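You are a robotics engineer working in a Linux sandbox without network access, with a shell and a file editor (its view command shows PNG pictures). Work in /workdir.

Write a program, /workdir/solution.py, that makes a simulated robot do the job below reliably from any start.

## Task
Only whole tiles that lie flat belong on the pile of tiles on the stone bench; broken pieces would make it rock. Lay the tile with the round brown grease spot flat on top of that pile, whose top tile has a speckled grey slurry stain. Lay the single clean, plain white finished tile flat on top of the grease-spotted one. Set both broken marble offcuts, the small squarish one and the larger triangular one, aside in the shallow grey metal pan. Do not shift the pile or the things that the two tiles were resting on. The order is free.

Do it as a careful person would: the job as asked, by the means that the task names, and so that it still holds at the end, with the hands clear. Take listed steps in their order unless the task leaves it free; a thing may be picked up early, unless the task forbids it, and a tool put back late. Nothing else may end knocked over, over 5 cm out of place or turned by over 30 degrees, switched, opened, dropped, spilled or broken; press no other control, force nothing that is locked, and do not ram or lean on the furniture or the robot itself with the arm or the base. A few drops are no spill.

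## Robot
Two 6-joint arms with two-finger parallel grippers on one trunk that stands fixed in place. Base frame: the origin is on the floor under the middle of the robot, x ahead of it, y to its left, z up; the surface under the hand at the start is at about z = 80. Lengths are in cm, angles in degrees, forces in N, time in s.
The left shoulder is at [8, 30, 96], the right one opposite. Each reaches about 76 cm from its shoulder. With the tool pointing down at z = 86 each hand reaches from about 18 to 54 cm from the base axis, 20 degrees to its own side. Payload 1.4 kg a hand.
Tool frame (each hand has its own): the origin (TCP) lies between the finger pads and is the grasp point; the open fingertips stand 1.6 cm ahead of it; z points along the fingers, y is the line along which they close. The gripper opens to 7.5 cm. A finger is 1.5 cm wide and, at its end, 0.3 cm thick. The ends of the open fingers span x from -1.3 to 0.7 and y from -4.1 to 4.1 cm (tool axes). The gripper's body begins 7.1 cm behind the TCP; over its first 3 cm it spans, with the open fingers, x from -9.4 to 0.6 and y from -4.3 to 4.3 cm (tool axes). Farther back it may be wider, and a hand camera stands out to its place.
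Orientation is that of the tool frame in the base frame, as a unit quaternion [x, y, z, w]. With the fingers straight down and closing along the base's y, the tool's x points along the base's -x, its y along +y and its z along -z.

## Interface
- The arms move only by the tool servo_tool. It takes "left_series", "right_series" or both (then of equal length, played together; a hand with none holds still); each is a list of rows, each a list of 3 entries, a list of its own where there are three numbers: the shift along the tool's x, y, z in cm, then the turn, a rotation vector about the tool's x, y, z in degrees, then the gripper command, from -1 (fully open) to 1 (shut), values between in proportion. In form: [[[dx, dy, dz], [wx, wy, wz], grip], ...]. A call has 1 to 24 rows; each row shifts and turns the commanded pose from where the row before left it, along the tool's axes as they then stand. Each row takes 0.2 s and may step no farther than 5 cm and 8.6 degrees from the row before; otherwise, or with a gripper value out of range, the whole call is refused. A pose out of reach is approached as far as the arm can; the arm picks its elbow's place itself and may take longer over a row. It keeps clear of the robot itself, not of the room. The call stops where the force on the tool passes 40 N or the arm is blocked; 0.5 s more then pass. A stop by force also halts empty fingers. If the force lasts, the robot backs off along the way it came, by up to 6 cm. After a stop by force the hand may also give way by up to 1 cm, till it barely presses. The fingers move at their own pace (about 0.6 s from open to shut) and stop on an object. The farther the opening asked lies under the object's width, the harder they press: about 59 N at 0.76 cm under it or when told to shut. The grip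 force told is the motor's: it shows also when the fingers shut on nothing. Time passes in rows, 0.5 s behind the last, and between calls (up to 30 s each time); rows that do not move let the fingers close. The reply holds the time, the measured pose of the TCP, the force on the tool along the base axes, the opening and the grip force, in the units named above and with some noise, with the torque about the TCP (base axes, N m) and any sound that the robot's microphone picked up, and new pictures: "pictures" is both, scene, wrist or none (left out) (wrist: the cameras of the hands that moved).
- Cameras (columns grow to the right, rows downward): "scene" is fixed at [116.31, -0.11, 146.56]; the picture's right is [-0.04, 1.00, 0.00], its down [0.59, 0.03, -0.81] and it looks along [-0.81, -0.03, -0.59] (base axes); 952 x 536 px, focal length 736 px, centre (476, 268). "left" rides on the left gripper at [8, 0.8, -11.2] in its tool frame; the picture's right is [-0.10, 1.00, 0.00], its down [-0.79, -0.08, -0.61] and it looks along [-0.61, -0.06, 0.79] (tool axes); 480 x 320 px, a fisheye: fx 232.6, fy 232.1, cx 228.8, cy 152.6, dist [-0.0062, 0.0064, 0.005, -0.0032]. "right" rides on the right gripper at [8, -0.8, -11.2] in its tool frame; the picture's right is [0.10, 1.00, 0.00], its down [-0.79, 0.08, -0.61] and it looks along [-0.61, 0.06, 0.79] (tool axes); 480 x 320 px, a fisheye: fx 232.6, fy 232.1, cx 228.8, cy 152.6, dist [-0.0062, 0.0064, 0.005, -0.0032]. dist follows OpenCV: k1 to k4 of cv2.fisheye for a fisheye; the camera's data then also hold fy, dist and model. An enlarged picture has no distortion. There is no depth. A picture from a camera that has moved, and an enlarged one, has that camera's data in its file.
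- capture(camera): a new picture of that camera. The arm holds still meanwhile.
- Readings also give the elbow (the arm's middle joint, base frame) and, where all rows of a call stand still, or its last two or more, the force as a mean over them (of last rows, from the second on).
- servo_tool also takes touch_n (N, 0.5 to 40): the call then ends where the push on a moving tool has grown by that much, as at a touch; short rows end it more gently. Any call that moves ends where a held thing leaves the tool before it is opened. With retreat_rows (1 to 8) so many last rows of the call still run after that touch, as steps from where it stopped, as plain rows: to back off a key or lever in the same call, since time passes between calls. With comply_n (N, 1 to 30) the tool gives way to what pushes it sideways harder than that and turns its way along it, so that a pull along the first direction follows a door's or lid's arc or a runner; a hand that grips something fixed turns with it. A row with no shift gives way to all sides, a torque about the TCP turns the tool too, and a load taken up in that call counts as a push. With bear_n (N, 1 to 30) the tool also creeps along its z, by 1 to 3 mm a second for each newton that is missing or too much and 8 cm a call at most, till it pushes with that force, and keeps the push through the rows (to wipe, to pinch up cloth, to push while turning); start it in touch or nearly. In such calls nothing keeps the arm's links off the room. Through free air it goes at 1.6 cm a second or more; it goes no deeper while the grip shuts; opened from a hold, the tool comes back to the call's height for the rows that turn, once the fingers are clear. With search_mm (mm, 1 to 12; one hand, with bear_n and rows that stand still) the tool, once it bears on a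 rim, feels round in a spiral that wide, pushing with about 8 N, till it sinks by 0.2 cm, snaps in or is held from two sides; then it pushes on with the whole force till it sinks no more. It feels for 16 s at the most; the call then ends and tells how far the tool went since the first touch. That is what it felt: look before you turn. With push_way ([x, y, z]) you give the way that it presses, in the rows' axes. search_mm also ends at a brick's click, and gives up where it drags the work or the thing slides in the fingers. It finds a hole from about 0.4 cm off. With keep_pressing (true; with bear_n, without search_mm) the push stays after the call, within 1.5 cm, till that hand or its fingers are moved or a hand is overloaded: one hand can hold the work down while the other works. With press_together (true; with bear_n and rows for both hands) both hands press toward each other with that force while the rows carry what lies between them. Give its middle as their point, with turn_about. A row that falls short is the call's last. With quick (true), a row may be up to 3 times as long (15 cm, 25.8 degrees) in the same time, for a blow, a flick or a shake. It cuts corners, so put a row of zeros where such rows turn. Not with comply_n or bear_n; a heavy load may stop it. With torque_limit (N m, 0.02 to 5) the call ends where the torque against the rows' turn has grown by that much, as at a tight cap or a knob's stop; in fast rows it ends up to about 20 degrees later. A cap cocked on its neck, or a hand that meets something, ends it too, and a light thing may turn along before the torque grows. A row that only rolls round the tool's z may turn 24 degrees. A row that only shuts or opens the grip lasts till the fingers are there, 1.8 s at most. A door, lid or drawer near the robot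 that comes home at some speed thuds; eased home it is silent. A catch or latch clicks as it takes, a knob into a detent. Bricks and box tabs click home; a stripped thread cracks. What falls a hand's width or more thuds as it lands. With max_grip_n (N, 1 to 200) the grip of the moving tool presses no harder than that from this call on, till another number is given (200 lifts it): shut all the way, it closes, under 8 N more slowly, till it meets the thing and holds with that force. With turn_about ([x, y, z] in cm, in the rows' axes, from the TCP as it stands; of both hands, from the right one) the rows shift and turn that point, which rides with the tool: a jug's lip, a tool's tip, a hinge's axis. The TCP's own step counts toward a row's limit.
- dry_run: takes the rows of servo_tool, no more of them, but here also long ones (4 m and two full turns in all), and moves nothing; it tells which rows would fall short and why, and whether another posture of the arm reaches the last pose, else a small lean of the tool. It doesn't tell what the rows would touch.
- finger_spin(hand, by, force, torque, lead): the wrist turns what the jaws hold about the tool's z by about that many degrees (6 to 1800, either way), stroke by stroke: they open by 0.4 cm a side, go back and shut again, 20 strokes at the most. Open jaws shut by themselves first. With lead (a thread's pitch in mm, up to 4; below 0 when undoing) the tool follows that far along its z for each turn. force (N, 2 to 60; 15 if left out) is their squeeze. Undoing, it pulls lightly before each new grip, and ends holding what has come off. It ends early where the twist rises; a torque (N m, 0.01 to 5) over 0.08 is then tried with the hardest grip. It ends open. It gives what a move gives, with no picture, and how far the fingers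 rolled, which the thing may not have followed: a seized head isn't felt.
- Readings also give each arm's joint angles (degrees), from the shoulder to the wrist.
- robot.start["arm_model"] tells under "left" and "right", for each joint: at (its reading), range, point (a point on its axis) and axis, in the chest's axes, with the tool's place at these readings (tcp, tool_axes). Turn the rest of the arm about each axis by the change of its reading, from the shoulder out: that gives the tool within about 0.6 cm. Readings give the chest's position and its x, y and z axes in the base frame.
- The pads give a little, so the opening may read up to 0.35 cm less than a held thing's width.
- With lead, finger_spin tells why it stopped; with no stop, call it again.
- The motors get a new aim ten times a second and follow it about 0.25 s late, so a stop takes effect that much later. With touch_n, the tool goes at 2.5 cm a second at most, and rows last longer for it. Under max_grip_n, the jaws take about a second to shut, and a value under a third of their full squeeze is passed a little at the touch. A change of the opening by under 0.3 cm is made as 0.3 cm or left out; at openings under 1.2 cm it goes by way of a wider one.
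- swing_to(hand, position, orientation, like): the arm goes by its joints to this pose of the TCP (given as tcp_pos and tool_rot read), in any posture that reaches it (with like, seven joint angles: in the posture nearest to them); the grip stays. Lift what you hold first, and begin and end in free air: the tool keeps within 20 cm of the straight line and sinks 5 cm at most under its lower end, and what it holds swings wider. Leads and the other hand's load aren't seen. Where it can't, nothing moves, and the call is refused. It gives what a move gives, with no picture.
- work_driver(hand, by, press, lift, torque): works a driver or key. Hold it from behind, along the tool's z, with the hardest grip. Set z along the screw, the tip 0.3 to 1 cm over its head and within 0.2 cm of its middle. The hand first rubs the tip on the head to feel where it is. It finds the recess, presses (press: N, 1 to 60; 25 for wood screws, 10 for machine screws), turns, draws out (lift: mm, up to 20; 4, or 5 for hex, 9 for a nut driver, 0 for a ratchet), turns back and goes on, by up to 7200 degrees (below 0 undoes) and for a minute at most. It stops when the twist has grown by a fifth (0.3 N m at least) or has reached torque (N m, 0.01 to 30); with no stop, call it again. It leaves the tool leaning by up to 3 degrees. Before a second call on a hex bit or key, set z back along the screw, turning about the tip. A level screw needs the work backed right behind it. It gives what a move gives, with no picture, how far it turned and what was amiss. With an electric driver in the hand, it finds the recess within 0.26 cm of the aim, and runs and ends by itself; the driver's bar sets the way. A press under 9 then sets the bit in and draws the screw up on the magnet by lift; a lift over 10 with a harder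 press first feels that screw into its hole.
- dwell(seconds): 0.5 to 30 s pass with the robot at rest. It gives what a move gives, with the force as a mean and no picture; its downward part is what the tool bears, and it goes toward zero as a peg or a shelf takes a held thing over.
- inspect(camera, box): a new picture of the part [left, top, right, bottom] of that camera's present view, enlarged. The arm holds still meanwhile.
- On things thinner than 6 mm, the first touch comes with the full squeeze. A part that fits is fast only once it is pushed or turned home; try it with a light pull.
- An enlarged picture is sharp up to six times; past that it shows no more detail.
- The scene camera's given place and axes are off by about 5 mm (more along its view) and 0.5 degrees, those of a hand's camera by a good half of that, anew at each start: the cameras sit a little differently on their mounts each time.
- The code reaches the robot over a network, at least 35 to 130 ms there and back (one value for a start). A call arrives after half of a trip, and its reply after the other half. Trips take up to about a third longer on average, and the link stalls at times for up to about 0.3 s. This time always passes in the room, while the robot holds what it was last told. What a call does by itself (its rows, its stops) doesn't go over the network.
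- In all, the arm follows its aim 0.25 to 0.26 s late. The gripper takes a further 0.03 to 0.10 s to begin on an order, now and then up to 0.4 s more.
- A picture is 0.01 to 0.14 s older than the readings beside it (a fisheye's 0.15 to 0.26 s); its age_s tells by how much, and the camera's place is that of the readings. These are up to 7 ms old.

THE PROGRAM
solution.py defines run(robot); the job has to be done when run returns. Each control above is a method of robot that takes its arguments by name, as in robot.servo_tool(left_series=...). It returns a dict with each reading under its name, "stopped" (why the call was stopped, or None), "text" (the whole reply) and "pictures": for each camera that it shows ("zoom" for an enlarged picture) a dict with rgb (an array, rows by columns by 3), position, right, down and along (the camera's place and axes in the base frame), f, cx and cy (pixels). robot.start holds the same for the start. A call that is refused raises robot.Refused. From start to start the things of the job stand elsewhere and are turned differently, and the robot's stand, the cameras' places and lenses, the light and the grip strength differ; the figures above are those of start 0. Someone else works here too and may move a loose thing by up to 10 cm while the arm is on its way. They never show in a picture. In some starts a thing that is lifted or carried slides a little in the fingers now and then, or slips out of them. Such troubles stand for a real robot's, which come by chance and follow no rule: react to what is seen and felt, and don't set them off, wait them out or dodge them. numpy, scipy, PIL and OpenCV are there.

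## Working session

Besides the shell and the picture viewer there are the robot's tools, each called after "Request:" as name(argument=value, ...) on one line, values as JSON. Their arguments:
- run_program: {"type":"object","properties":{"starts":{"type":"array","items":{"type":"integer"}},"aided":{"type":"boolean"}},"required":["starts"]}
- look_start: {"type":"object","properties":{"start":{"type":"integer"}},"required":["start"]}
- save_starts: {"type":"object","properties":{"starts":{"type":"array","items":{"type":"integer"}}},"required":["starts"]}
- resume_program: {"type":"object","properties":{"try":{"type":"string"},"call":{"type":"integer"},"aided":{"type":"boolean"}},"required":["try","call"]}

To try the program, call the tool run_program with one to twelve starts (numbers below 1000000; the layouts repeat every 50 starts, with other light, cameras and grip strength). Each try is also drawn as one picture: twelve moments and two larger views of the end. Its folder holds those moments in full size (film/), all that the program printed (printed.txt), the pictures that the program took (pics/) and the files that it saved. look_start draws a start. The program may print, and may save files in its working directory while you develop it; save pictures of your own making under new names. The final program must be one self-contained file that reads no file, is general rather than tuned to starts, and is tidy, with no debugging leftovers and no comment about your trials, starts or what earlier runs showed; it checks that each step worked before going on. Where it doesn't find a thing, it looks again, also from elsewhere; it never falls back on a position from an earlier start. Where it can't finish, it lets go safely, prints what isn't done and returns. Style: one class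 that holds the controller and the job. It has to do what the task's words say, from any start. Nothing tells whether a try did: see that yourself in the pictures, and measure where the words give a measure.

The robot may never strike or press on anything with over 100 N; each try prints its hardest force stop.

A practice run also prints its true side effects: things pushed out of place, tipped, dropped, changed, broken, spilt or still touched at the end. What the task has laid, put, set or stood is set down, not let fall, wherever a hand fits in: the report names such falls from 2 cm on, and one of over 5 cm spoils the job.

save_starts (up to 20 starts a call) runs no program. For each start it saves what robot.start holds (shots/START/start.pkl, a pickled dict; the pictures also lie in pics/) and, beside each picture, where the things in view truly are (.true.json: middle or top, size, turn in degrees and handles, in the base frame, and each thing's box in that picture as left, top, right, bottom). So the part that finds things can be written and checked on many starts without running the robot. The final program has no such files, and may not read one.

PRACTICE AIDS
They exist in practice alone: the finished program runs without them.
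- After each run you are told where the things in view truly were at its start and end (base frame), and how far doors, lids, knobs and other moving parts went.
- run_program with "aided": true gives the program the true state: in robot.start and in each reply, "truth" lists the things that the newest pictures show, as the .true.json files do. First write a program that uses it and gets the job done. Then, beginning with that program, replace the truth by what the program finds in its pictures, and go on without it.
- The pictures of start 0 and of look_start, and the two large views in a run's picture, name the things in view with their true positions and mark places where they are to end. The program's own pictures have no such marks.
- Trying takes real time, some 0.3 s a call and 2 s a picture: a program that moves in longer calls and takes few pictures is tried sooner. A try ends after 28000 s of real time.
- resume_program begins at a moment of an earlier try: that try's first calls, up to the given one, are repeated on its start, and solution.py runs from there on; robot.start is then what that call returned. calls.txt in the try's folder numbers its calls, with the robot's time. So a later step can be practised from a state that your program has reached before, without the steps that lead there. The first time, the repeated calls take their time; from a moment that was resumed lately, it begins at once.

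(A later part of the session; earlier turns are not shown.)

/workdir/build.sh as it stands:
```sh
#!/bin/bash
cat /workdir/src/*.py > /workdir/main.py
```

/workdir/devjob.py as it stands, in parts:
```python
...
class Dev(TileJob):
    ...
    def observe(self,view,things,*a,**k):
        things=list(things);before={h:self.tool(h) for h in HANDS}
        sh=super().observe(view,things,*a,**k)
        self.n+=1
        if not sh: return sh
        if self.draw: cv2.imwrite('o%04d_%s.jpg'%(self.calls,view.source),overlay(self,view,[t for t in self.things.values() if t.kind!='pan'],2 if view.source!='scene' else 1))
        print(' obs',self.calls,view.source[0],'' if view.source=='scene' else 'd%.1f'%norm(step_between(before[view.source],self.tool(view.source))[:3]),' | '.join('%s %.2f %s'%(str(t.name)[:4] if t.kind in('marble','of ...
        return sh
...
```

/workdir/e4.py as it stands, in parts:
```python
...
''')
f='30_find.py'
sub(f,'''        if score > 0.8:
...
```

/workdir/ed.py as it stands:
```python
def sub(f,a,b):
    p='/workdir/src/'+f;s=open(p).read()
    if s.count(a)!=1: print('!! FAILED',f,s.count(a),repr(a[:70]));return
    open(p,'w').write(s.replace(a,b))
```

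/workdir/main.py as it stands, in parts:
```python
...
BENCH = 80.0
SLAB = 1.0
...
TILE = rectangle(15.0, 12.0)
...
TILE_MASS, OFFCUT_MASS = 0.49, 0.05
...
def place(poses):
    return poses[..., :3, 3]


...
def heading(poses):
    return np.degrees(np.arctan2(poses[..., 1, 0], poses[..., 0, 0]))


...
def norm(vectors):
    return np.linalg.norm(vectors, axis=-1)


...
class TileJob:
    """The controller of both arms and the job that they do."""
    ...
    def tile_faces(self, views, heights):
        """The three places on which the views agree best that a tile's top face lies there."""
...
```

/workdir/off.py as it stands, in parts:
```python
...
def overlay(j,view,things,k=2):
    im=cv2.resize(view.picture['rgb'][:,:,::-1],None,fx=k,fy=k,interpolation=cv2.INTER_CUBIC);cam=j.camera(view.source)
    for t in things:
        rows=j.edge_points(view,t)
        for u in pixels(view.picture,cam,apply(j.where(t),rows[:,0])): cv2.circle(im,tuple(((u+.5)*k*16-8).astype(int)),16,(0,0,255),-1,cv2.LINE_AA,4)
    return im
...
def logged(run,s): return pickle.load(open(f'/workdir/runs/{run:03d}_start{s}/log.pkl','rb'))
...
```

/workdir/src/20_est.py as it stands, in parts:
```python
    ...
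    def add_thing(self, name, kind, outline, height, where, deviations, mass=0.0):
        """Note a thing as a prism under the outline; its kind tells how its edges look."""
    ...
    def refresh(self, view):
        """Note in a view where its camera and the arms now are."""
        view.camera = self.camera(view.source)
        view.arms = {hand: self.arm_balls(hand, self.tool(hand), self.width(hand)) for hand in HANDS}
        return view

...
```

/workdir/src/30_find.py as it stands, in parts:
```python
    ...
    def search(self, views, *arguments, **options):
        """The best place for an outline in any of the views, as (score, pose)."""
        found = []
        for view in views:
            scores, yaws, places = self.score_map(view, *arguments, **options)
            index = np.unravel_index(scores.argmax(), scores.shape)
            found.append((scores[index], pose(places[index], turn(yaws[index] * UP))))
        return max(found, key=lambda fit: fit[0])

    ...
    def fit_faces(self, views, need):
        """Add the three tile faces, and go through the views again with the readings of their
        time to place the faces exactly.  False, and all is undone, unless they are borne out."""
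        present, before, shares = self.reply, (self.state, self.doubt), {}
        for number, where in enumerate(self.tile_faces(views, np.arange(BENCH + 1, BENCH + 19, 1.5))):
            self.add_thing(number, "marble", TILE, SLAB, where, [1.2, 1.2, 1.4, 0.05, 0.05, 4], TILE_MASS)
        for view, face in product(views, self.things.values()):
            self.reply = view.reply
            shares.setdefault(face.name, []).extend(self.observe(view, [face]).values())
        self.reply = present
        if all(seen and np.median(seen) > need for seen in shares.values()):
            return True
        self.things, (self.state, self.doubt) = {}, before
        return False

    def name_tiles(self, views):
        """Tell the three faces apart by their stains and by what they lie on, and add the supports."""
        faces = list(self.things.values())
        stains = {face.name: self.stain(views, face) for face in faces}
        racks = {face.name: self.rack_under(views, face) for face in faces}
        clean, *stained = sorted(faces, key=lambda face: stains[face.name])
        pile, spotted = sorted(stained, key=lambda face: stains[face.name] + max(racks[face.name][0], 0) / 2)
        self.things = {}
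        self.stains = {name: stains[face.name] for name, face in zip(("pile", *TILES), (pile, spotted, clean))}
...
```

View /workdir/v/a.png

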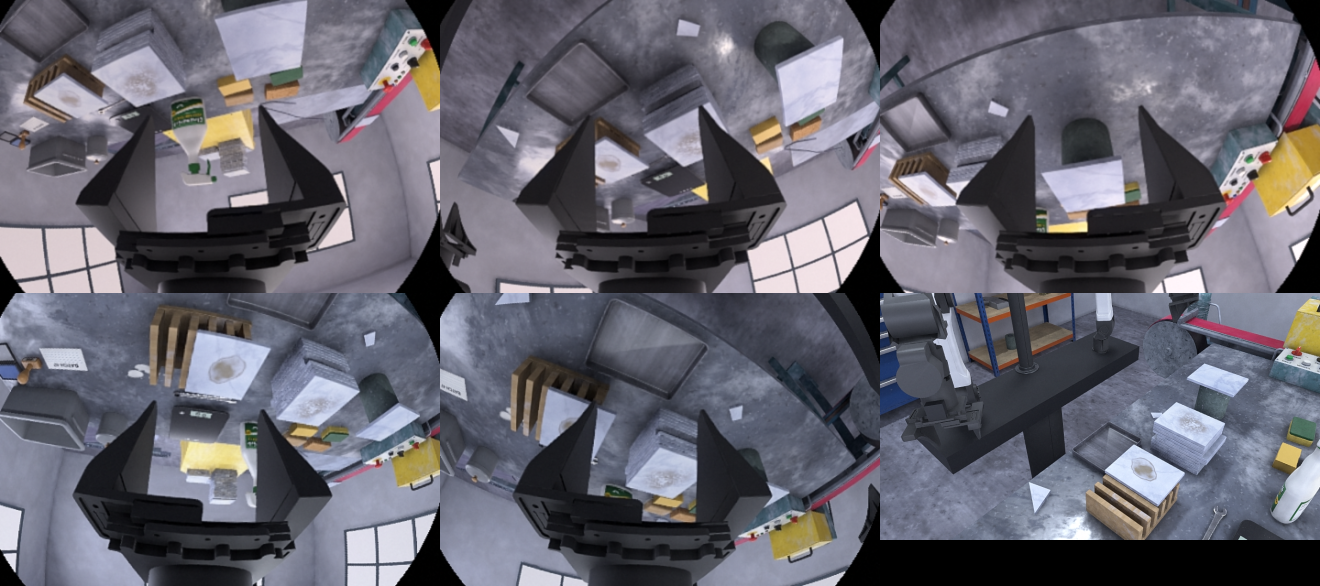

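```bash
cd /workdir && cat > r10.py <<'EOF'
from devjob import *
def survey_views(run,s,k=9):
    st,log=logged(run,s);j=TileJob(Record(start=st));views=[]
    for c,a,r,n,d in log[:k]:
        if c!='capture': break
        j.reply={**j.reply,**r};views.append(j.view(a['camera'],r['pictures'][a['camera']]))
        if a['camera']=='scene': break
    T=next(l[4]['T'] for l in log if len(l[4]['things'])>5)
    return j,views,T
def err(T,w):
    k=min(('pile',*TILES),key=lambda k:norm(place(w)-T[k]['centre']));return k[:4],place(w)-T[k]['centre']-[0,0,.5],round((heading(w)+90)%180-90)
if __name__=='__main__':
    j,views,T=survey_views(39,152)
    F=j.tile_faces(views, np.arange(BENCH + 1, BENCH + 19, 1.5));print([err(T,w) for w in F])
    for number, where in enumerate(F): j.add_thing(number, "marble", TILE, SLAB, where, [1.2, 1.2, 1.4, 0.05, 0.05, 4], TILE_MASS)
    for i,view in enumerate(views):
        j.reply=view.reply;print(i,end=' ')
        for face in j.things.values(): r=j.observe(view,[face]);print('%.2f'%r.get(face.name,-1),*err(T,face.pose),end=' | ')
        print()
        if i==0: cv2.imwrite('v/a.png',overlay(j,view,j.things.values(),2))
EOF
timeout 200 python r10.py
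```

```text
[('grea', array([0.3, 0.4, 0.5]), 0), ('fini', array([-1.2, -0.7,  1. ]), 0), ('pile', array([-0.6,  0.6,  0.5]), 6)]
0 0.70 grea [-0.42  0.63  0.59] 6 | 0.67 fini [-0.44 -0.66 -1.19] 1 | 0.75 pile [ 0.27 -0.93 -0.36] 3 | 
1 1.00 grea [-1.14  1.74  2.11] 3 | 0.90 fini [-0.    0.66  0.  ] 0 | 0.15 pile [ 0.34 -0.47 -0.58] 1 | 
2 0.83 grea [-0.69  1.3   1.45] 2 | 0.84 fini [ 0.34  0.61 -0.07] 0 | 0.09 pile [ 0.61 -0.48 -0.71] 0 | 
3 -1.00 grea [-0.81  1.38  1.22] 2 | 0.95 fini [ 0.57  0.51 -0.02] -1 | 0.64 pile [ 0.75 -0.56 -0.62] 0 | 
4 0.95 grea [-0.44  1.26  0.76] 2 | 0.42 fini [ 0.6   0.52 -0.47] 0 | 0.31 pile [ 0.91 -0.54 -1.09] 0 | 
5 0.79 grea [-0.55  1.12  0.7 ] 2 | 0.42 fini [ 0.54  0.4  -0.52] 0 | 0.25 pile [ 0.81 -0.67 -1.15] 0 | 
6 0.50 grea [-0.55  1.12  0.7 ] 2 | 0.59 fini [ 0.58  0.53 -0.23] 0 | 0.45 pile [ 0.91 -0.53 -0.94] 0 | 
7 0.94 grea [-0.53  0.51  0.38] 1 | -1.00 fini [ 0.34  0.31 -0.2 ] -1 | 0.42 pile [ 0.59 -0.79 -1.  ] 0 | 
8 0.97 grea [-0.62  0.11 -0.11] 0 | 0.51 fini [ 0.58 -0.03 -0.63] -1 | 0.43 pile [ 0.64 -1.16 -1.44] 0 | 
```

View /workdir/v/a.png

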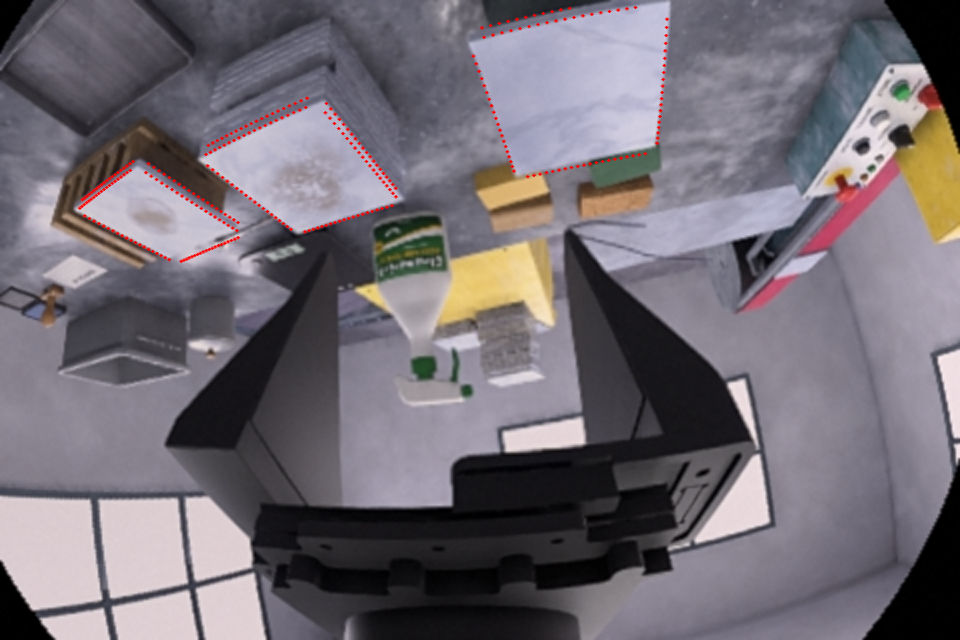

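```bash
cd /workdir && python - <<'EOF'
from ed import sub
sub('30_find.py','''        """Add the three tile faces, and go through the views again with the readings of their
        time to place the faces exactly.  False, and all is undone, unless they are borne out."""
        present, before, shares = self.reply, (self.state, self.doubt), {}
        for number, where in enumerate(self.tile_faces(views, np.arange(BENCH + 1, BENCH + 19, 1.5))):
            self.add_thing(number, "marble", TILE, SLAB, where, [1.2, 1.2, 1.4, 0.05, 0.05, 4], TILE_MASS)
        for view, face in product(views, self.things.values()):
            self.reply = view.reply
            shares.setdefault(face.name, []).extend(self.observe(view, [face]).values())
        self.reply = present
        if all(seen and np.median(seen) > need for seen in shares.values()):
            return True
        self.things, (self.state, self.doubt) = {}, before
        return False
''','''        """Add the three tile faces, and go through the views again with the readings of their
        time to place the faces exactly.  An early false match spoils the later ones, so the best
        of several orders is kept.  False, and all is undone, unless the faces are borne out."""
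        faces = self.tile_faces(views, np.arange(BENCH + 1, BENCH + 19, 1.5))
        present, before, fits = self.reply, (self.state, self.doubt), []
        for first in range(0, len(views), len(views) // 5 + 1):
            self.things, (self.state, self.doubt), shares = {}, before, {}
            for number, where in enumerate(faces):
                self.add_thing(number, "marble", TILE, SLAB, where, [1.2, 1.2, 1.4, 0.05, 0.05, 4], TILE_MASS)
            for view, face in product(views[first:] + views[:first], self.things.values()):
                self.reply = view.reply
                shares.setdefault(face.name, []).extend(self.observe(view, [face]).values())
            if all(seen and np.median(seen) > need for seen in shares.values()):
                fits.append((np.mean(sum(shares.values(), [])), self.things, self.state, self.doubt))
        _, self.things, self.state, self.doubt = max(fits, key=lambda fit: fit[0], default=(0, {}, *before))
        self.reply = present
        for view in views:
            self.reply = view.reply
            self.refresh(view)
        self.reply = present
        return bool(fits)
''')
sub('30_find.py','''        self.reply = present
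        for view in views:
            self.reply = view.reply
            self.refresh(view)
''','''        for view in views:
            self.reply = view.reply
            self.refresh(view)
''')
EOF
./build.sh; cat > r11.py <<'EOF'
from r10 import *
import glob,main,builtins
def mymax(x,*a,**k):
    if 'default' in k and isinstance(k['default'],tuple):
        print('   ',' | '.join('%.2f e%.1f'%(f[0],rel(f[1])) for f in x),end=' ')
    return builtins.max(x,*a,**k)
def rel(th):
    e=np.array([err(T,t.pose)[1] for t in th.values()]);return np.abs(e-e.mean(0)).max()
main.max=mymax
L=[(int(f.split('/')[1][:3]),int(f.split('start')[1].split('/')[0])) for f in sorted(glob.glob('runs/0[23][0189]*/log.pkl'),reverse=True) if f[5:8] in('039','030','028')]
for run,s in L[int(sys.argv[1])::2]:
    j,views,T=survey_views(run,s);t=time.process_time();print(s,end='')
    ok=j.fit_faces(views,.75);print(ok,np.mean([err(T,t.pose)[1] for t in j.things.values()],0) if ok else '','%.0fs'%(time.process_time()-t),flush=True)
EOF
(timeout 560 python r11.py 0 > v/o0.txt 2>&1 & timeout 560 python r11.py 1 > v/o1.txt 2>&1; wait); cat v/o0.txt v/o1.txt
```

```text
164    0.92 e0.1 | 0.92 e0.1 | 0.92 e0.1 | 0.90 e0.1 | 0.91 e0.1 True [-0.12 -0.19  0.13] 25s
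159    0.97 e0.2 | 0.97 e0.2 | 0.98 e0.2 | 0.98 e0.2 True [-0.29 -0.15 -0.36] 23s
155    0.90 e0.2 | 0.89 e0.2 | 0.89 e0.2 | 0.91 e0.2 | 0.90 e0.2 True [ 0.31 -0.04 -0.76] 25s
152    0.90 e0.2 | 0.90 e0.2 | 0.93 e0.1 | 0.93 e0.1 True [ 0.01  0.04 -0.42] 25s
39    0.91 e0.1 | 0.90 e0.1 | 0.91 e0.1 | 0.90 e0.1 | 0.91 e0.1 True [-0.46  0.3  -0.28] 24s
37    0.96 e0.2 | 0.98 e0.2 | 0.96 e0.2 | 0.96 e0.2 | 0.96 e0.2 True [-0.13 -0.12 -0.6 ] 24s
35    0.93 e0.2 | 0.91 e0.2 | 0.89 e0.2 | 0.91 e0.3 True [-0.76  0.08 -0.08] 24s
33    0.93 e0.1 | 0.94 e0.1 | 0.94 e0.1 | 0.94 e0.1 | 0.93 e0.1 True [-0.07  0.03 -0.8 ] 23s
105    0.89 e0.1 | 0.90 e0.1 | 0.89 e0.1 | 0.90 e0.1 True [-0.35  0.12 -0.03] 24s
6    0.93 e0.1 | 0.93 e0.1 | 0.94 e0.1 | 0.94 e0.1 | 0.92 e0.1 True [ 0.49 -0.2  -0.56] 24s
33    0.94 e0.2 | 0.95 e0.1 | 0.94 e0.1 | 0.94 e0.1 | 0.94 e0.1 True [-0.18 -0.1  -0.73] 24s
3    0.95 e0.1 | 0.96 e0.0 | 0.96 e0.0 | 0.96 e0.0 | 0.96 e0.1 True [-0.03 -0.12 -0.09] 24s
16    0.92 e0.3 | 0.95 e0.2 | 0.95 e0.3 | 0.95 e0.3 | 0.93 e0.3 True [-0.16 -0.04 -0.76] 24s
161    0.95 e0.2 | 0.95 e0.2 | 0.95 e0.2 | 0.95 e0.2 True [ 0.1   0.08 -0.5 ] 25s
158    0.96 e0.2 | 0.96 e0.1 | 0.96 e0.2 | 0.95 e0.2 | 0.96 e0.2 True [ 0.3   0.31 -0.47] 24s
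153    0.93 e0.2 | 0.94 e0.1 | 0.93 e0.1 | 0.92 e0.1 | 0.93 e0.1 True [ 0.35 -0.12 -0.29] 24s
151    0.91 e0.2 | 0.92 e0.2 | 0.92 e0.2 | 0.91 e0.2 | 0.91 e0.2 True [-0.03  0.36 -0.5 ] 24s
38    0.95 e0.1 | 0.93 e0.1 | 0.93 e0.1 | 0.95 e0.1 | 0.95 e0.2 True [ 0.06 -0.2  -0.42] 24s
36    0.95 e0.2 | 0.92 e0.2 | 0.96 e0.2 | 0.97 e0.2 | 0.95 e0.2 True [-0.12  0.24 -0.74] 24s
34    0.94 e0.1 | 0.95 e0.1 | 0.94 e0.1 | 0.94 e0.1 | 0.94 e0.1 True [-0.21 -0.05 -0.25] 24s
107    0.90 e0.1 | 0.90 e0.1 | 0.92 e0.1 | 0.90 e0.1 | 0.90 e0.1 True [ 0.08 -0.14 -0.18] 24s
102    0.90 e0.1 | 0.78 e0.1 | 0.80 e0.1 | 0.81 e0.1 True [-0.    0.31  0.22] 24s
4    0.96 e0.2 | 0.90 e0.5 | 0.96 e0.2 | 0.96 e0.2 | 0.96 e0.2 True [-0.27 -0.06 -0.37] 23s
30    0.95 e0.1 | 0.96 e0.1 | 0.95 e0.1 | 0.96 e0.1 | 0.95 e0.1 True [ 0.58 -0.1  -0.89] 24s
22    0.93 e0.1 | 0.95 e0.1 | 0.93 e0.1 | 0.91 e0.1 | 0.93 e0.1 True [-0.18  0.48 -0.62] 24s
1    0.92 e0.2 | 0.92 e0.2 | 0.93 e0.2 | 0.93 e0.2 | 0.92 e0.2 True [ 0.1   0.13 -0.66] 24s
```

```bash
cd /workdir && cat build.sh && wc -l src/*.py && cat solution.py | head -30 && ls runs | tail -12
```

```text
#!/bin/bash
cat /workdir/src/*.py > /workdir/main.py
   263 src/00_head.py
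   142 src/10_kin.py
   294 src/20_est.py
   340 src/30_find.py
    79 src/40_space.py
   195 src/50_move.py
   261 src/60_tiles.py
   260 src/70_offcuts.py
    93 src/80_job.py
  1927 total
import sys;sys.path.insert(0,'/workdir')
from devjob import *
def run(robot): devrun(robot)
035_start107
036_start0
037_start0
038_start4
039_start151
039_start152
039_start153
039_start155
039_start158
039_start159
039_start161
039_start164
```

```bash
cd /workdir && cat src/70_offcuts.py
```

```text
    # -------------------------------------------------------------- the offcuts

    @staticmethod
    def clasps(offcut):
        """Ways to take an offcut by its edges, with the fingertips just clear of the bench, or
        a fallen one also by its faces: the tool's pose in the offcut's axes, the offcut's span as
        the jaws start to shut, the skew by which they may turn it, and its width after that."""
        normals, found = outward(offcut.outline), []
        for yaw, roll in product(range(0, 360, 20) if offcut.fallen else (), (-90, 90)):
            grip = hand_pose(-SLAB / 2 * UP, yaw, 0, roll) @ pose([0.1, 0, -1.1])
            found.append(Record(grip=grip, span=2.5 * SLAB, skew=0, width=SLAB))
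        for corner, normal in zip(offcut.outline, normals):
            depths = (corner - offcut.outline) @ normal
            if depths.max() > OPEN - 2:
                continue
            parallel = (normals @ normal).min() < -0.94
            through = np.zeros(2) if parallel else offcut.outline[depths.argmax()]
            middle = through + ((corner - through) @ normal - depths.max() / 2) * normal
            across = np.degrees(np.arctan2(normal[1], normal[0]))
            for side, skew, pitch in product((-90, 90), range(-44, 45, 11) if parallel else (-8, 0, 8),
                                             (90, 80, 70, 60, 53, 46, 42, 100, 112, 124)):
                grip = hand_pose([*middle, 0], across + side + skew, pitch) @ pose([0.1, 0, -1.1])
                tips = apply(grip, np.array([[x, 0, FINGER_TIP] for x in (FINGER_EDGE, FINGER_X[-1])]))
                span = 2 * np.abs((offcut.outline - middle) @ grip[:2, 1]).max()
                found.append(Record(grip=shifted(grip, (0.15 - SLAB - tips[:, 2].min()) * UP),
                                    span=span, skew=skew, width=depths.max()))
        return found

    @staticmethod
    def descent(tools):
        """The poses by which a hand comes down to one near the bench: from where it looks,
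        from where it carries, and lower."""
        path = [shifted(tools, height * UP) for height in (4.0, 2.0, 0.0)]
        return np.stack([path[0] @ pose([0, 0, -5.5]), *path], -3)

    def room_in_pan(self, points, offcut):
        """How far points lie inside the pan's walls and away from the other offcut."""
        room = -outside(self.prism(self.things["pan"])[0], points) - PAN_WALL
        for name in (OFFCUTS.keys() & self.things.keys()) - {offcut.name}:
            room = np.minimum(room, outside(self.prism(self.things[name])[0], points))
        return room

    def in_pan(self, offcut):
        corners = self.prism(offcut)[0]
        return offcut.holder is None and outside(self.prism(self.things["pan"])[0], corners).max() < 0.5

    def plan_stowing(self, hand, offcut, grip, width):
        """The best pose of a hand for setting an offcut down in the pan, with its cost.
        It is laid flat; one that was picked up leaning or on edge is let down at a slant."""
        source, opening, margin = self.where(offcut), width + 1.4, 0.35 if offcut.holder else 0.7
        spots = np.array(list(product(np.arange(-6, 6.1, 0.75), np.arange(-3.75, 3.8, 0.75), [0])))
        spots, turns = apply(self.things["pan"].pose, spots), np.arange(-180, 180, 12)[:, None]
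        attitude = leaned(source, 52 if offcut.fallen else 0)
        wheres = grounded(offcut.outline, pose(spots, turn(turns[..., None] * UP) @ attitude))
        fingers = apply(grip, self.finger_points(opening))
        shape = np.concatenate([self.rim(offcut), fingers[apply(wheres[0, 0], fingers)[:, 2] < BENCH + PAN_HEIGHT]])
        wheres = shifted(wheres, (PAN_FLOOR + 0.1) * UP)
        room = self.room_in_pan(apply(wheres, shape), offcut).min(-1)
        costs = 14 * np.maximum(2.0 - room, 0) + 0.03 * np.abs(turns) + 0.6 * norm((spots - place(source))[:, :2])
        if not any(self.is_done(name) for name in OFFCUTS if name != offcut.name):
            corners = apply(np.linalg.inv(wheres) @ self.things["pan"].pose, at_height(0.55 * PAN, 0))
            costs += 5 * (8 - outside(offcut.outline, corners).max(-1))
        tools, costs = wheres[room > margin] @ grip, costs[room > margin]
        spare = self.leeway(hand, self.descent(tools)[:, 1::2]).min(-1) if len(tools) else costs
        costs = costs + 1.5 * np.maximum(10 - spare, 0) + self.stretch(hand, tools)
        order = np.flatnonzero(spare > 2)[np.argsort(costs[spare > 2])][:400]
        for first in range(0, len(order), 40):
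            chosen = order[first:first + 40]
            gaps = self.clearance(hand, self.descent(tools[chosen])[:, 1:], opening, [offcut.name]).min(-1)
            if gaps.max() > 0.85 * margin:
                best = chosen[np.argmin(costs[chosen] + 12 * np.maximum(1.5 - gaps, 0) + 1000 * (gaps < 0.85 * margin))]
                return Record(tool=tools[best], cost=costs[best])
        return None

    def footprints(self, offcut):
        """The outline and height of each other thing on the bench."""
        others = [thing for thing in self.things.values() if thing is not offcut and thing.holder is None]
        return [(outline, top - BENCH) for outline, _, top in map(self.prism, others)]

    def open_spots(self, offcut, start):
        """Places on the bench, the best first, where an offcut would lie in the open, not far
        from the start and near the pan."""
        spots = np.array(list(product(range(34, 55, 2), range(-40, 41, 2), start[2:])))
        crowding = sum(np.maximum(5 + min(height, 6) - outside(outline, spots), 0)
                       for outline, height in self.footprints(offcut))
        ways = norm(spots - start) + 1.3 * norm(spots - place(self.things["pan"].pose))
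        return spots[np.argsort(8 * crowding + ways)]

    def plan_parking(self, hand, offcut, grip, width):
        """A pose of a hand for setting an offcut down in the open, with its cost."""
        source = offcut.origin if offcut.holder else offcut.pose
        turns = turn(np.array([[0], [-25], [25], [-50], [50], [-75], [75]]) * UP)
        wheres = pose(self.open_spots(offcut, place(source))[:50, None], turns @ axes(source))
        paths = self.descent(wheres.reshape(-1, 4, 4) @ grip)
        load = Record(outline=offcut.outline, pose=np.linalg.inv(grip))
        for path in paths[self.leeway(hand, paths).min(-1) > 5][:30]:
            if self.clearance(hand, path, width + 1.4, [offcut.name], load).min() > 1:
                return Record(tool=path[-1], cost=0.0)
        return None

    def clasp_plans(self, offcut):
        """The clasps with which an arm can take the offcut, the cheapest first."""
        options, plans = self.clasps(offcut), []
        paths = self.descent(offcut.pose @ np.array([option.grip for option in options]))
        pitches = np.degrees(np.arctan2(-paths[:, -1, 2, 2], -paths[:, -1, 2, 0]))
        for hand in HANDS:
            detours = norm(step_between(self.tool(hand), paths[:, 0])[:, 3:]) > 15
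            spares = self.leeway(hand, paths).min(-1)
            for i, play in product(np.flatnonzero(spares > 2), (2.6, 1.6)):
                opening = min(OPEN, options[i].span + play)
                gap = self.clearance(hand, paths[i], opening, [offcut.name]).min()
                cost = (0.15 * abs(pitches[i] - 85) + 0.6 * abs(options[i].skew) + 5 * (2.6 - play)
                        + 1.5 * max(10 - spares[i], 0) + 12 * max(1.5 - gap, 0) + 5 * detours[i]
                        + self.stretch(hand, paths[i, -1]))
                if gap > (0.4 if self.setbacks[offcut.name] else 0.7):
                    plans.append(Record(**vars(options[i]), hand=hand, opening=opening, path=paths[i], cost=cost))
        return sorted(plans, key=lambda plan: plan.cost)

    def carry_plans(self, offcut):
        """Clasps with which an arm can take the offcut to the pan or, failing that and only
        after a setback, to a better place on the bench."""
        clasps = self.clasp_plans(offcut)[:80]
        for planner in (self.plan_stowing, self.plan_parking)[:1 + self.setbacks[offcut.name]]:
            plans = []
            for plan in clasps:
                end = len(plans) < 6 and planner(plan.hand, offcut, plan.grip, plan.width)
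                if end:
                    plan.cost += end.cost
                    plans.append(plan)
            if plans:
                return plans
        return []

    def plan_offcut(self, offcut):
        plans = self.carry_plans(offcut)
        if not plans:
            raise Setback(f"no way to take the {offcut.name} to the pan")
        return min(plans, key=lambda plan: plan.cost)

    def rakes(self, offcut, way):
        """Tool poses with both fingertips just behind an offcut, for sliding it along the way."""
        angles = np.array(list(product(range(-90, 91, 5), (42, 48, 55, 65, 80), range(-180, 180, 8))))
        tools = hand_pose([0, 0, 0], *angles.T) @ pose([0, 0, -FINGER_TIP])
        tools = tools[(np.abs(tools[:, 2, 1]) < 0.45) & (np.abs(tools[:, :3, 1] @ way) < 0.6)]
        points = apply(tools, self.finger_points(NARROW))
        lowest = points[..., 2].min(1, keepdims=True)
        front = np.where(points[..., 2] < lowest + SLAB, points @ way, -np.inf).max(1, keepdims=True)
        back = (at_height(offcut.outline, 0) @ axes(offcut.pose).T @ way).min()
        tools = shifted(tools, place(offcut.pose) + (back - 0.6 - front) * way + (0.3 - SLAB - lowest) * UP)
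        return tools[lowest[:, 0] > -0.8]

    def plan_raking(self, offcut):
        """A hand and its way for raking an offcut into the open."""
        shifts = self.open_spots(offcut, place(offcut.pose)) - place(offcut.pose)
        shifts = shifts[(norm(shifts) > 4) & (norm(shifts) < 22)]
        swept = apply(offcut.pose, self.rim(offcut)) + np.linspace(0, 1, 12)[:, None, None, None] * shifts[:, None]
        gaps = np.array([outside(outline, swept).min(-1) for outline, _ in self.footprints(offcut)])
        plans, tried = [], []
        for shift in shifts[(gaps >= np.minimum(gaps[:, :1] - 0.2, 1.0)).all((0, 1))]:
            if plans or any(norm(shift - other) < 3.5 for other in tried):
                continue
            tried.append(shift)
            for hand in HANDS:
                tools = self.rakes(offcut, unit(shift))
                tools = tools[self.leeway(hand, tools) > 5]
                for tool in tools[np.argsort(self.clearance(hand, tools, NARROW))[-20:]] if len(tools) else ():
                    path, end = self.descent(tool), shifted(tool, shift)
                    way = np.concatenate([path, self.between(tool, end, 10), self.descent(end)])
                    gap = self.clearance(hand, way, NARROW, [offcut.name]).min()
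                    if gap > 0.1 and self.leeway(hand, way).min() > 2:
                        detour = norm(step_between(self.tool(hand), path[0])[3:]) > 15
                        cost = (25 * max(1.5 - gap, 0) + 15 * norm(tool[:3, 1] @ np.c_[UP, unit(shift)])
                                + 5 * detour + self.stretch(hand, tool))
                        plans.append(Record(hand=hand, path=path, shift=shift, opening=NARROW, cost=cost))
        if not plans:
            raise Setback(f"no way to rake the {offcut.name} into the open")
        return min(plans, key=lambda plan: plan.cost)

    def rake_offcut(self, offcut):
        """Slide an offcut out of a place where the jaws cannot get round it."""
        plan = self.approach(offcut, self.plan_raking)
        hand, grip = plan.hand, np.linalg.inv(offcut.pose) @ plan.path[-1]
        self.descend(hand, offcut, grip)
        self.creep(hand, shifted(self.tool(hand), plan.shift), pace=0.5, settle=1)
        offcut.pose = shifted(offcut.pose, plan.shift - 0.6 * unit(plan.shift))
        self.reach(hand, shifted(self.tool(hand), -unit(plan.shift)), pace=0.5)
        for tool in self.descent(self.tool(hand))[1::-1]:
            self.reach(hand, tool, pace=1.2, settle=1)
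        if not self.find_offcut(offcut.name, [self.capture(hand)]):
            raise Setback(f"the {offcut.name} did not come along")

    def descend(self, hand, offcut, grip):
        """Come down to a pose by an offcut, following it with the hand's camera."""
        self.reach(hand, self.descent(offcut.pose @ grip)[1], settle=1)
        self.sight(hand, offcut, close=True)
        for stage, pace in ((2, 1.0), (3, 0.7)):
            self.reach(hand, self.descent(offcut.pose @ grip)[stage], pace, settle=stage)
            self.look(hand)
        self.reach(hand, offcut.pose @ grip, pace=0.5, settle=1)

    def take_offcut(self, offcut):
        """Come down over an offcut and shut the fingers on it."""
        plan = self.approach(offcut, self.plan_offcut)
        hand = plan.hand
        self.descend(hand, offcut, shifted(plan.grip, 0.3 * UP))
        self.reach(hand, shifted(offcut.pose @ plan.grip, -0.25 * UP), pace=0.3)
        self.shut(hand, plan.width)
        if not plan.width - 1.0 < self.width(hand) < plan.span + 0.8:
            raise Setback(f"the fingers did not close on the {offcut.name}")
        skew = plan.skew if self.width(hand) < plan.width + 0.3 else 0
        self.take_hold(hand, offcut, offcut.pose @ pose(rotation=turn(skew * UP)), [0.3, 0.4, 0.3, 3, 1, 5])
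        self.arms[hand].borne = 1.0

    def stowing_pose(self, offcut):
        """Where to let a held offcut go in the pan; if there is no such place, it is put aside."""
        hand = offcut.holder
        stowing = self.plan_stowing(hand, offcut, np.linalg.inv(offcut.pose), self.width(hand))
        if stowing is None:
            self.park_offcut(offcut)
            raise Setback(f"the {offcut.name} needs another grip to go into the pan")
        return stowing.tool

    def park_offcut(self, offcut):
        """Set an offcut down in the open, or else where it was."""
        hand, grip = offcut.holder, np.linalg.inv(offcut.pose)
        parking = self.plan_parking(hand, offcut, grip, self.width(hand))
        self.set_offcut_down(offcut, parking.tool if parking else offcut.origin @ grip)

    def set_offcut_down(self, offcut, tool):
        """Lower an offcut and let it go; the finger under a slanting one is drawn out lengthwise."""
        hand, path = offcut.holder, self.descent(tool)
        retreat = [tool @ pose([0, 0, -4]) if offcut.fallen else path[1], path[0]]
        self.travel(hand, path[1], room=1.2, pace=2.0)
        self.reach(hand, path[2], pace=1.0, settle=1)
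        self.reach(hand, path[3], pace=0.7, settle=2)
        self.let_go(offcut, place(tool @ offcut.pose)[2] - 0.1)
        self.grip(hand, min(OPEN, self.width(hand) + 1.4), steps=2)
        for tool in retreat:
            self.reach(hand, tool, pace=1.2, settle=1)

    def stow_offcut(self, offcut):
        """Take an offcut to the pan, set it down there and see that it lies inside."""
        if offcut.holder is None and self.setbacks[offcut.name] and not self.carry_plans(offcut):
            self.rake_offcut(offcut)
            offcut = self.things[offcut.name]
        if offcut.holder is None:
            self.take_offcut(offcut)
        hand = offcut.holder
        self.reach(hand, shifted(self.tool(hand), (BENCH + SLAB + 4.0 - place(self.where(offcut))[2]) * UP), 1.0, 1)
        self.check_hold(offcut)
        self.travel(hand, self.descent(self.stowing_pose(offcut))[1], room=1.2, pace=2.0)
        self.check_hold(offcut)
        if not (self.confirm_pan(self.capture(hand)) or self.find_pan([*self.sweep()])):
            raise Setback("the pan is not where it was")
        self.make_room_for(hand)
        self.set_offcut_down(offcut, self.stowing_pose(offcut))
        self.sight(hand, offcut)
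        if not self.in_pan(offcut):
            raise Setback(f"the {offcut.name} is not in the pan")
```

```bash
cd /workdir && cat src/80_job.py && cat lg.sh sm.sh rs.sh
```

```text
    # -------------------------------------------------------------- the job

    def is_done(self, name):
        if name in TILES:
            return name in self.stacked
        return {name, "pan"} <= self.things.keys() and self.in_pan(self.things[name])

    def left_to_do(self):
        return [name for name in (*OFFCUTS, *TILES) if not self.is_done(name)]

    def held(self):
        return [arm.load for arm in self.arms.values() if arm.load]

    def next_thing(self):
        """What is in a hand, or else what has given the least trouble and may be done now."""
        if self.held():
            return self.held()[0].name
        ready = [name for name in self.left_to_do()
                 if self.setbacks[name] < PATIENCE and (name != TILES[1] or self.is_done(TILES[0]))]
        return min(ready, key=lambda name: self.setbacks[name], default=None)

    def bring(self, name):
        """Bring one thing to its place."""
        if not {name, "pan" if name in OFFCUTS else "pile"} <= self.things.keys():
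            raise Setback(f"the {name} or its place was not found")
        (self.stow_offcut if name in OFFCUTS else self.stack_tile)(self.things[name])

    def back_off(self, hand):
        """Open an empty hand that is close to something and draw it back along its fingers."""
        tool = self.tool(hand)
        if self.clearance(hand, tool, OPEN) < 2:
            self.grip(hand, min(OPEN, self.width(hand) + 2))
            self.line(hand, shifted(tool, 6 * unit(0.2 * UP - tool[:3, 2])), pace=1.0)

    def put_back(self, thing):
        """Set a tile down where it was taken from, or an offcut on the bench."""
        if thing.name in OFFCUTS:
            self.park_offcut(thing)
            return
        hand = thing.holder
        for tool in self.carry_path(self.tool(hand), thing.origin @ np.linalg.inv(thing.pose))[1:]:
            self.line(hand, tool, pace=1.0, settle=2)
        self.release_tile(thing, place(thing.origin)[2], 0)

    def free_hands(self, keep=False):
        """Note what has slipped out, put back what is still held (unless it is to be kept),
        and take the empty hands clear."""
        self.call("dwell", seconds=0.5)
        for thing in self.held():
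            if self.width(thing.holder) < 0.4:
                self.let_go(thing, place(thing.origin)[2])
            elif not keep:
                self.put_back(thing)
        for hand in HANDS:
            if self.arms[hand].load is None:
                self.back_off(hand)

    def recover(self, name):
        """After a setback: go on once more with what is held, or else look everything over."""
        self.setbacks[name] += 1
        self.free_hands(keep=self.setbacks[name] % 2)
        if not self.held():
            self.review()

    def attempt(self, step, *arguments):
        """Run a step.  False after a setback, a refused call or a calculation that has no result."""
        try:
            step(*arguments)
        except (Setback, self.robot.Refused, ValueError) as setback:
            print("Setback:", setback)
            return False
        return True

    def work(self):
        """Bring each thing to its place, until a last look finds them all there."""
        if self.attempt(self.survey) or self.attempt(self.survey):
            for _ in range(ATTEMPTS):
                name = self.next_thing()
                if name is None:
                    break
                if not self.attempt(self.bring, name):
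                    self.attempt(self.recover, name)
                elif not self.left_to_do():
                    self.attempt(self.review)
        self.attempt(self.free_hands)
        for hand in HANDS:
            self.attempt(self.rest, hand)
        print("Not done: " + ", ".join(self.left_to_do()) if self.left_to_do() else "Done.")


def run(robot):
    TileJob(robot).work()
#!/bin/bash
# lg.sh run start [from-pattern]: condensed dev log
cut -c1-${W:-170} /workdir/runs/$1_start$2/dev.txt | awk -v pat="${3:-.}" '$0~pat{p=1} p' | awk '/^## review/{r=1} /^## (take|bri|lay|push|rel|set|put)/{r=0} !r||/^##|FIND|Setb|STOP|Error|File/'
#!/bin/bash
# sm.sh run: one-line digests of the dev logs
for d in /workdir/runs/$1_start*; do echo "${d##*_}: $(grep -c Setback $d/dev.txt) setbacks; $(grep "^ grip.* 0.0 -> " $d/dev.txt | awk '{printf "%s ", $7}') $(tail -2 $d/dev.txt | tr '\n' ' ')"; done
#!/bin/bash
cat > /workdir/solution.py <<E
import sys;sys.path.insert(0,'/workdir')
from devjob import *
def run(robot): devresume(robot,$1)
E
```

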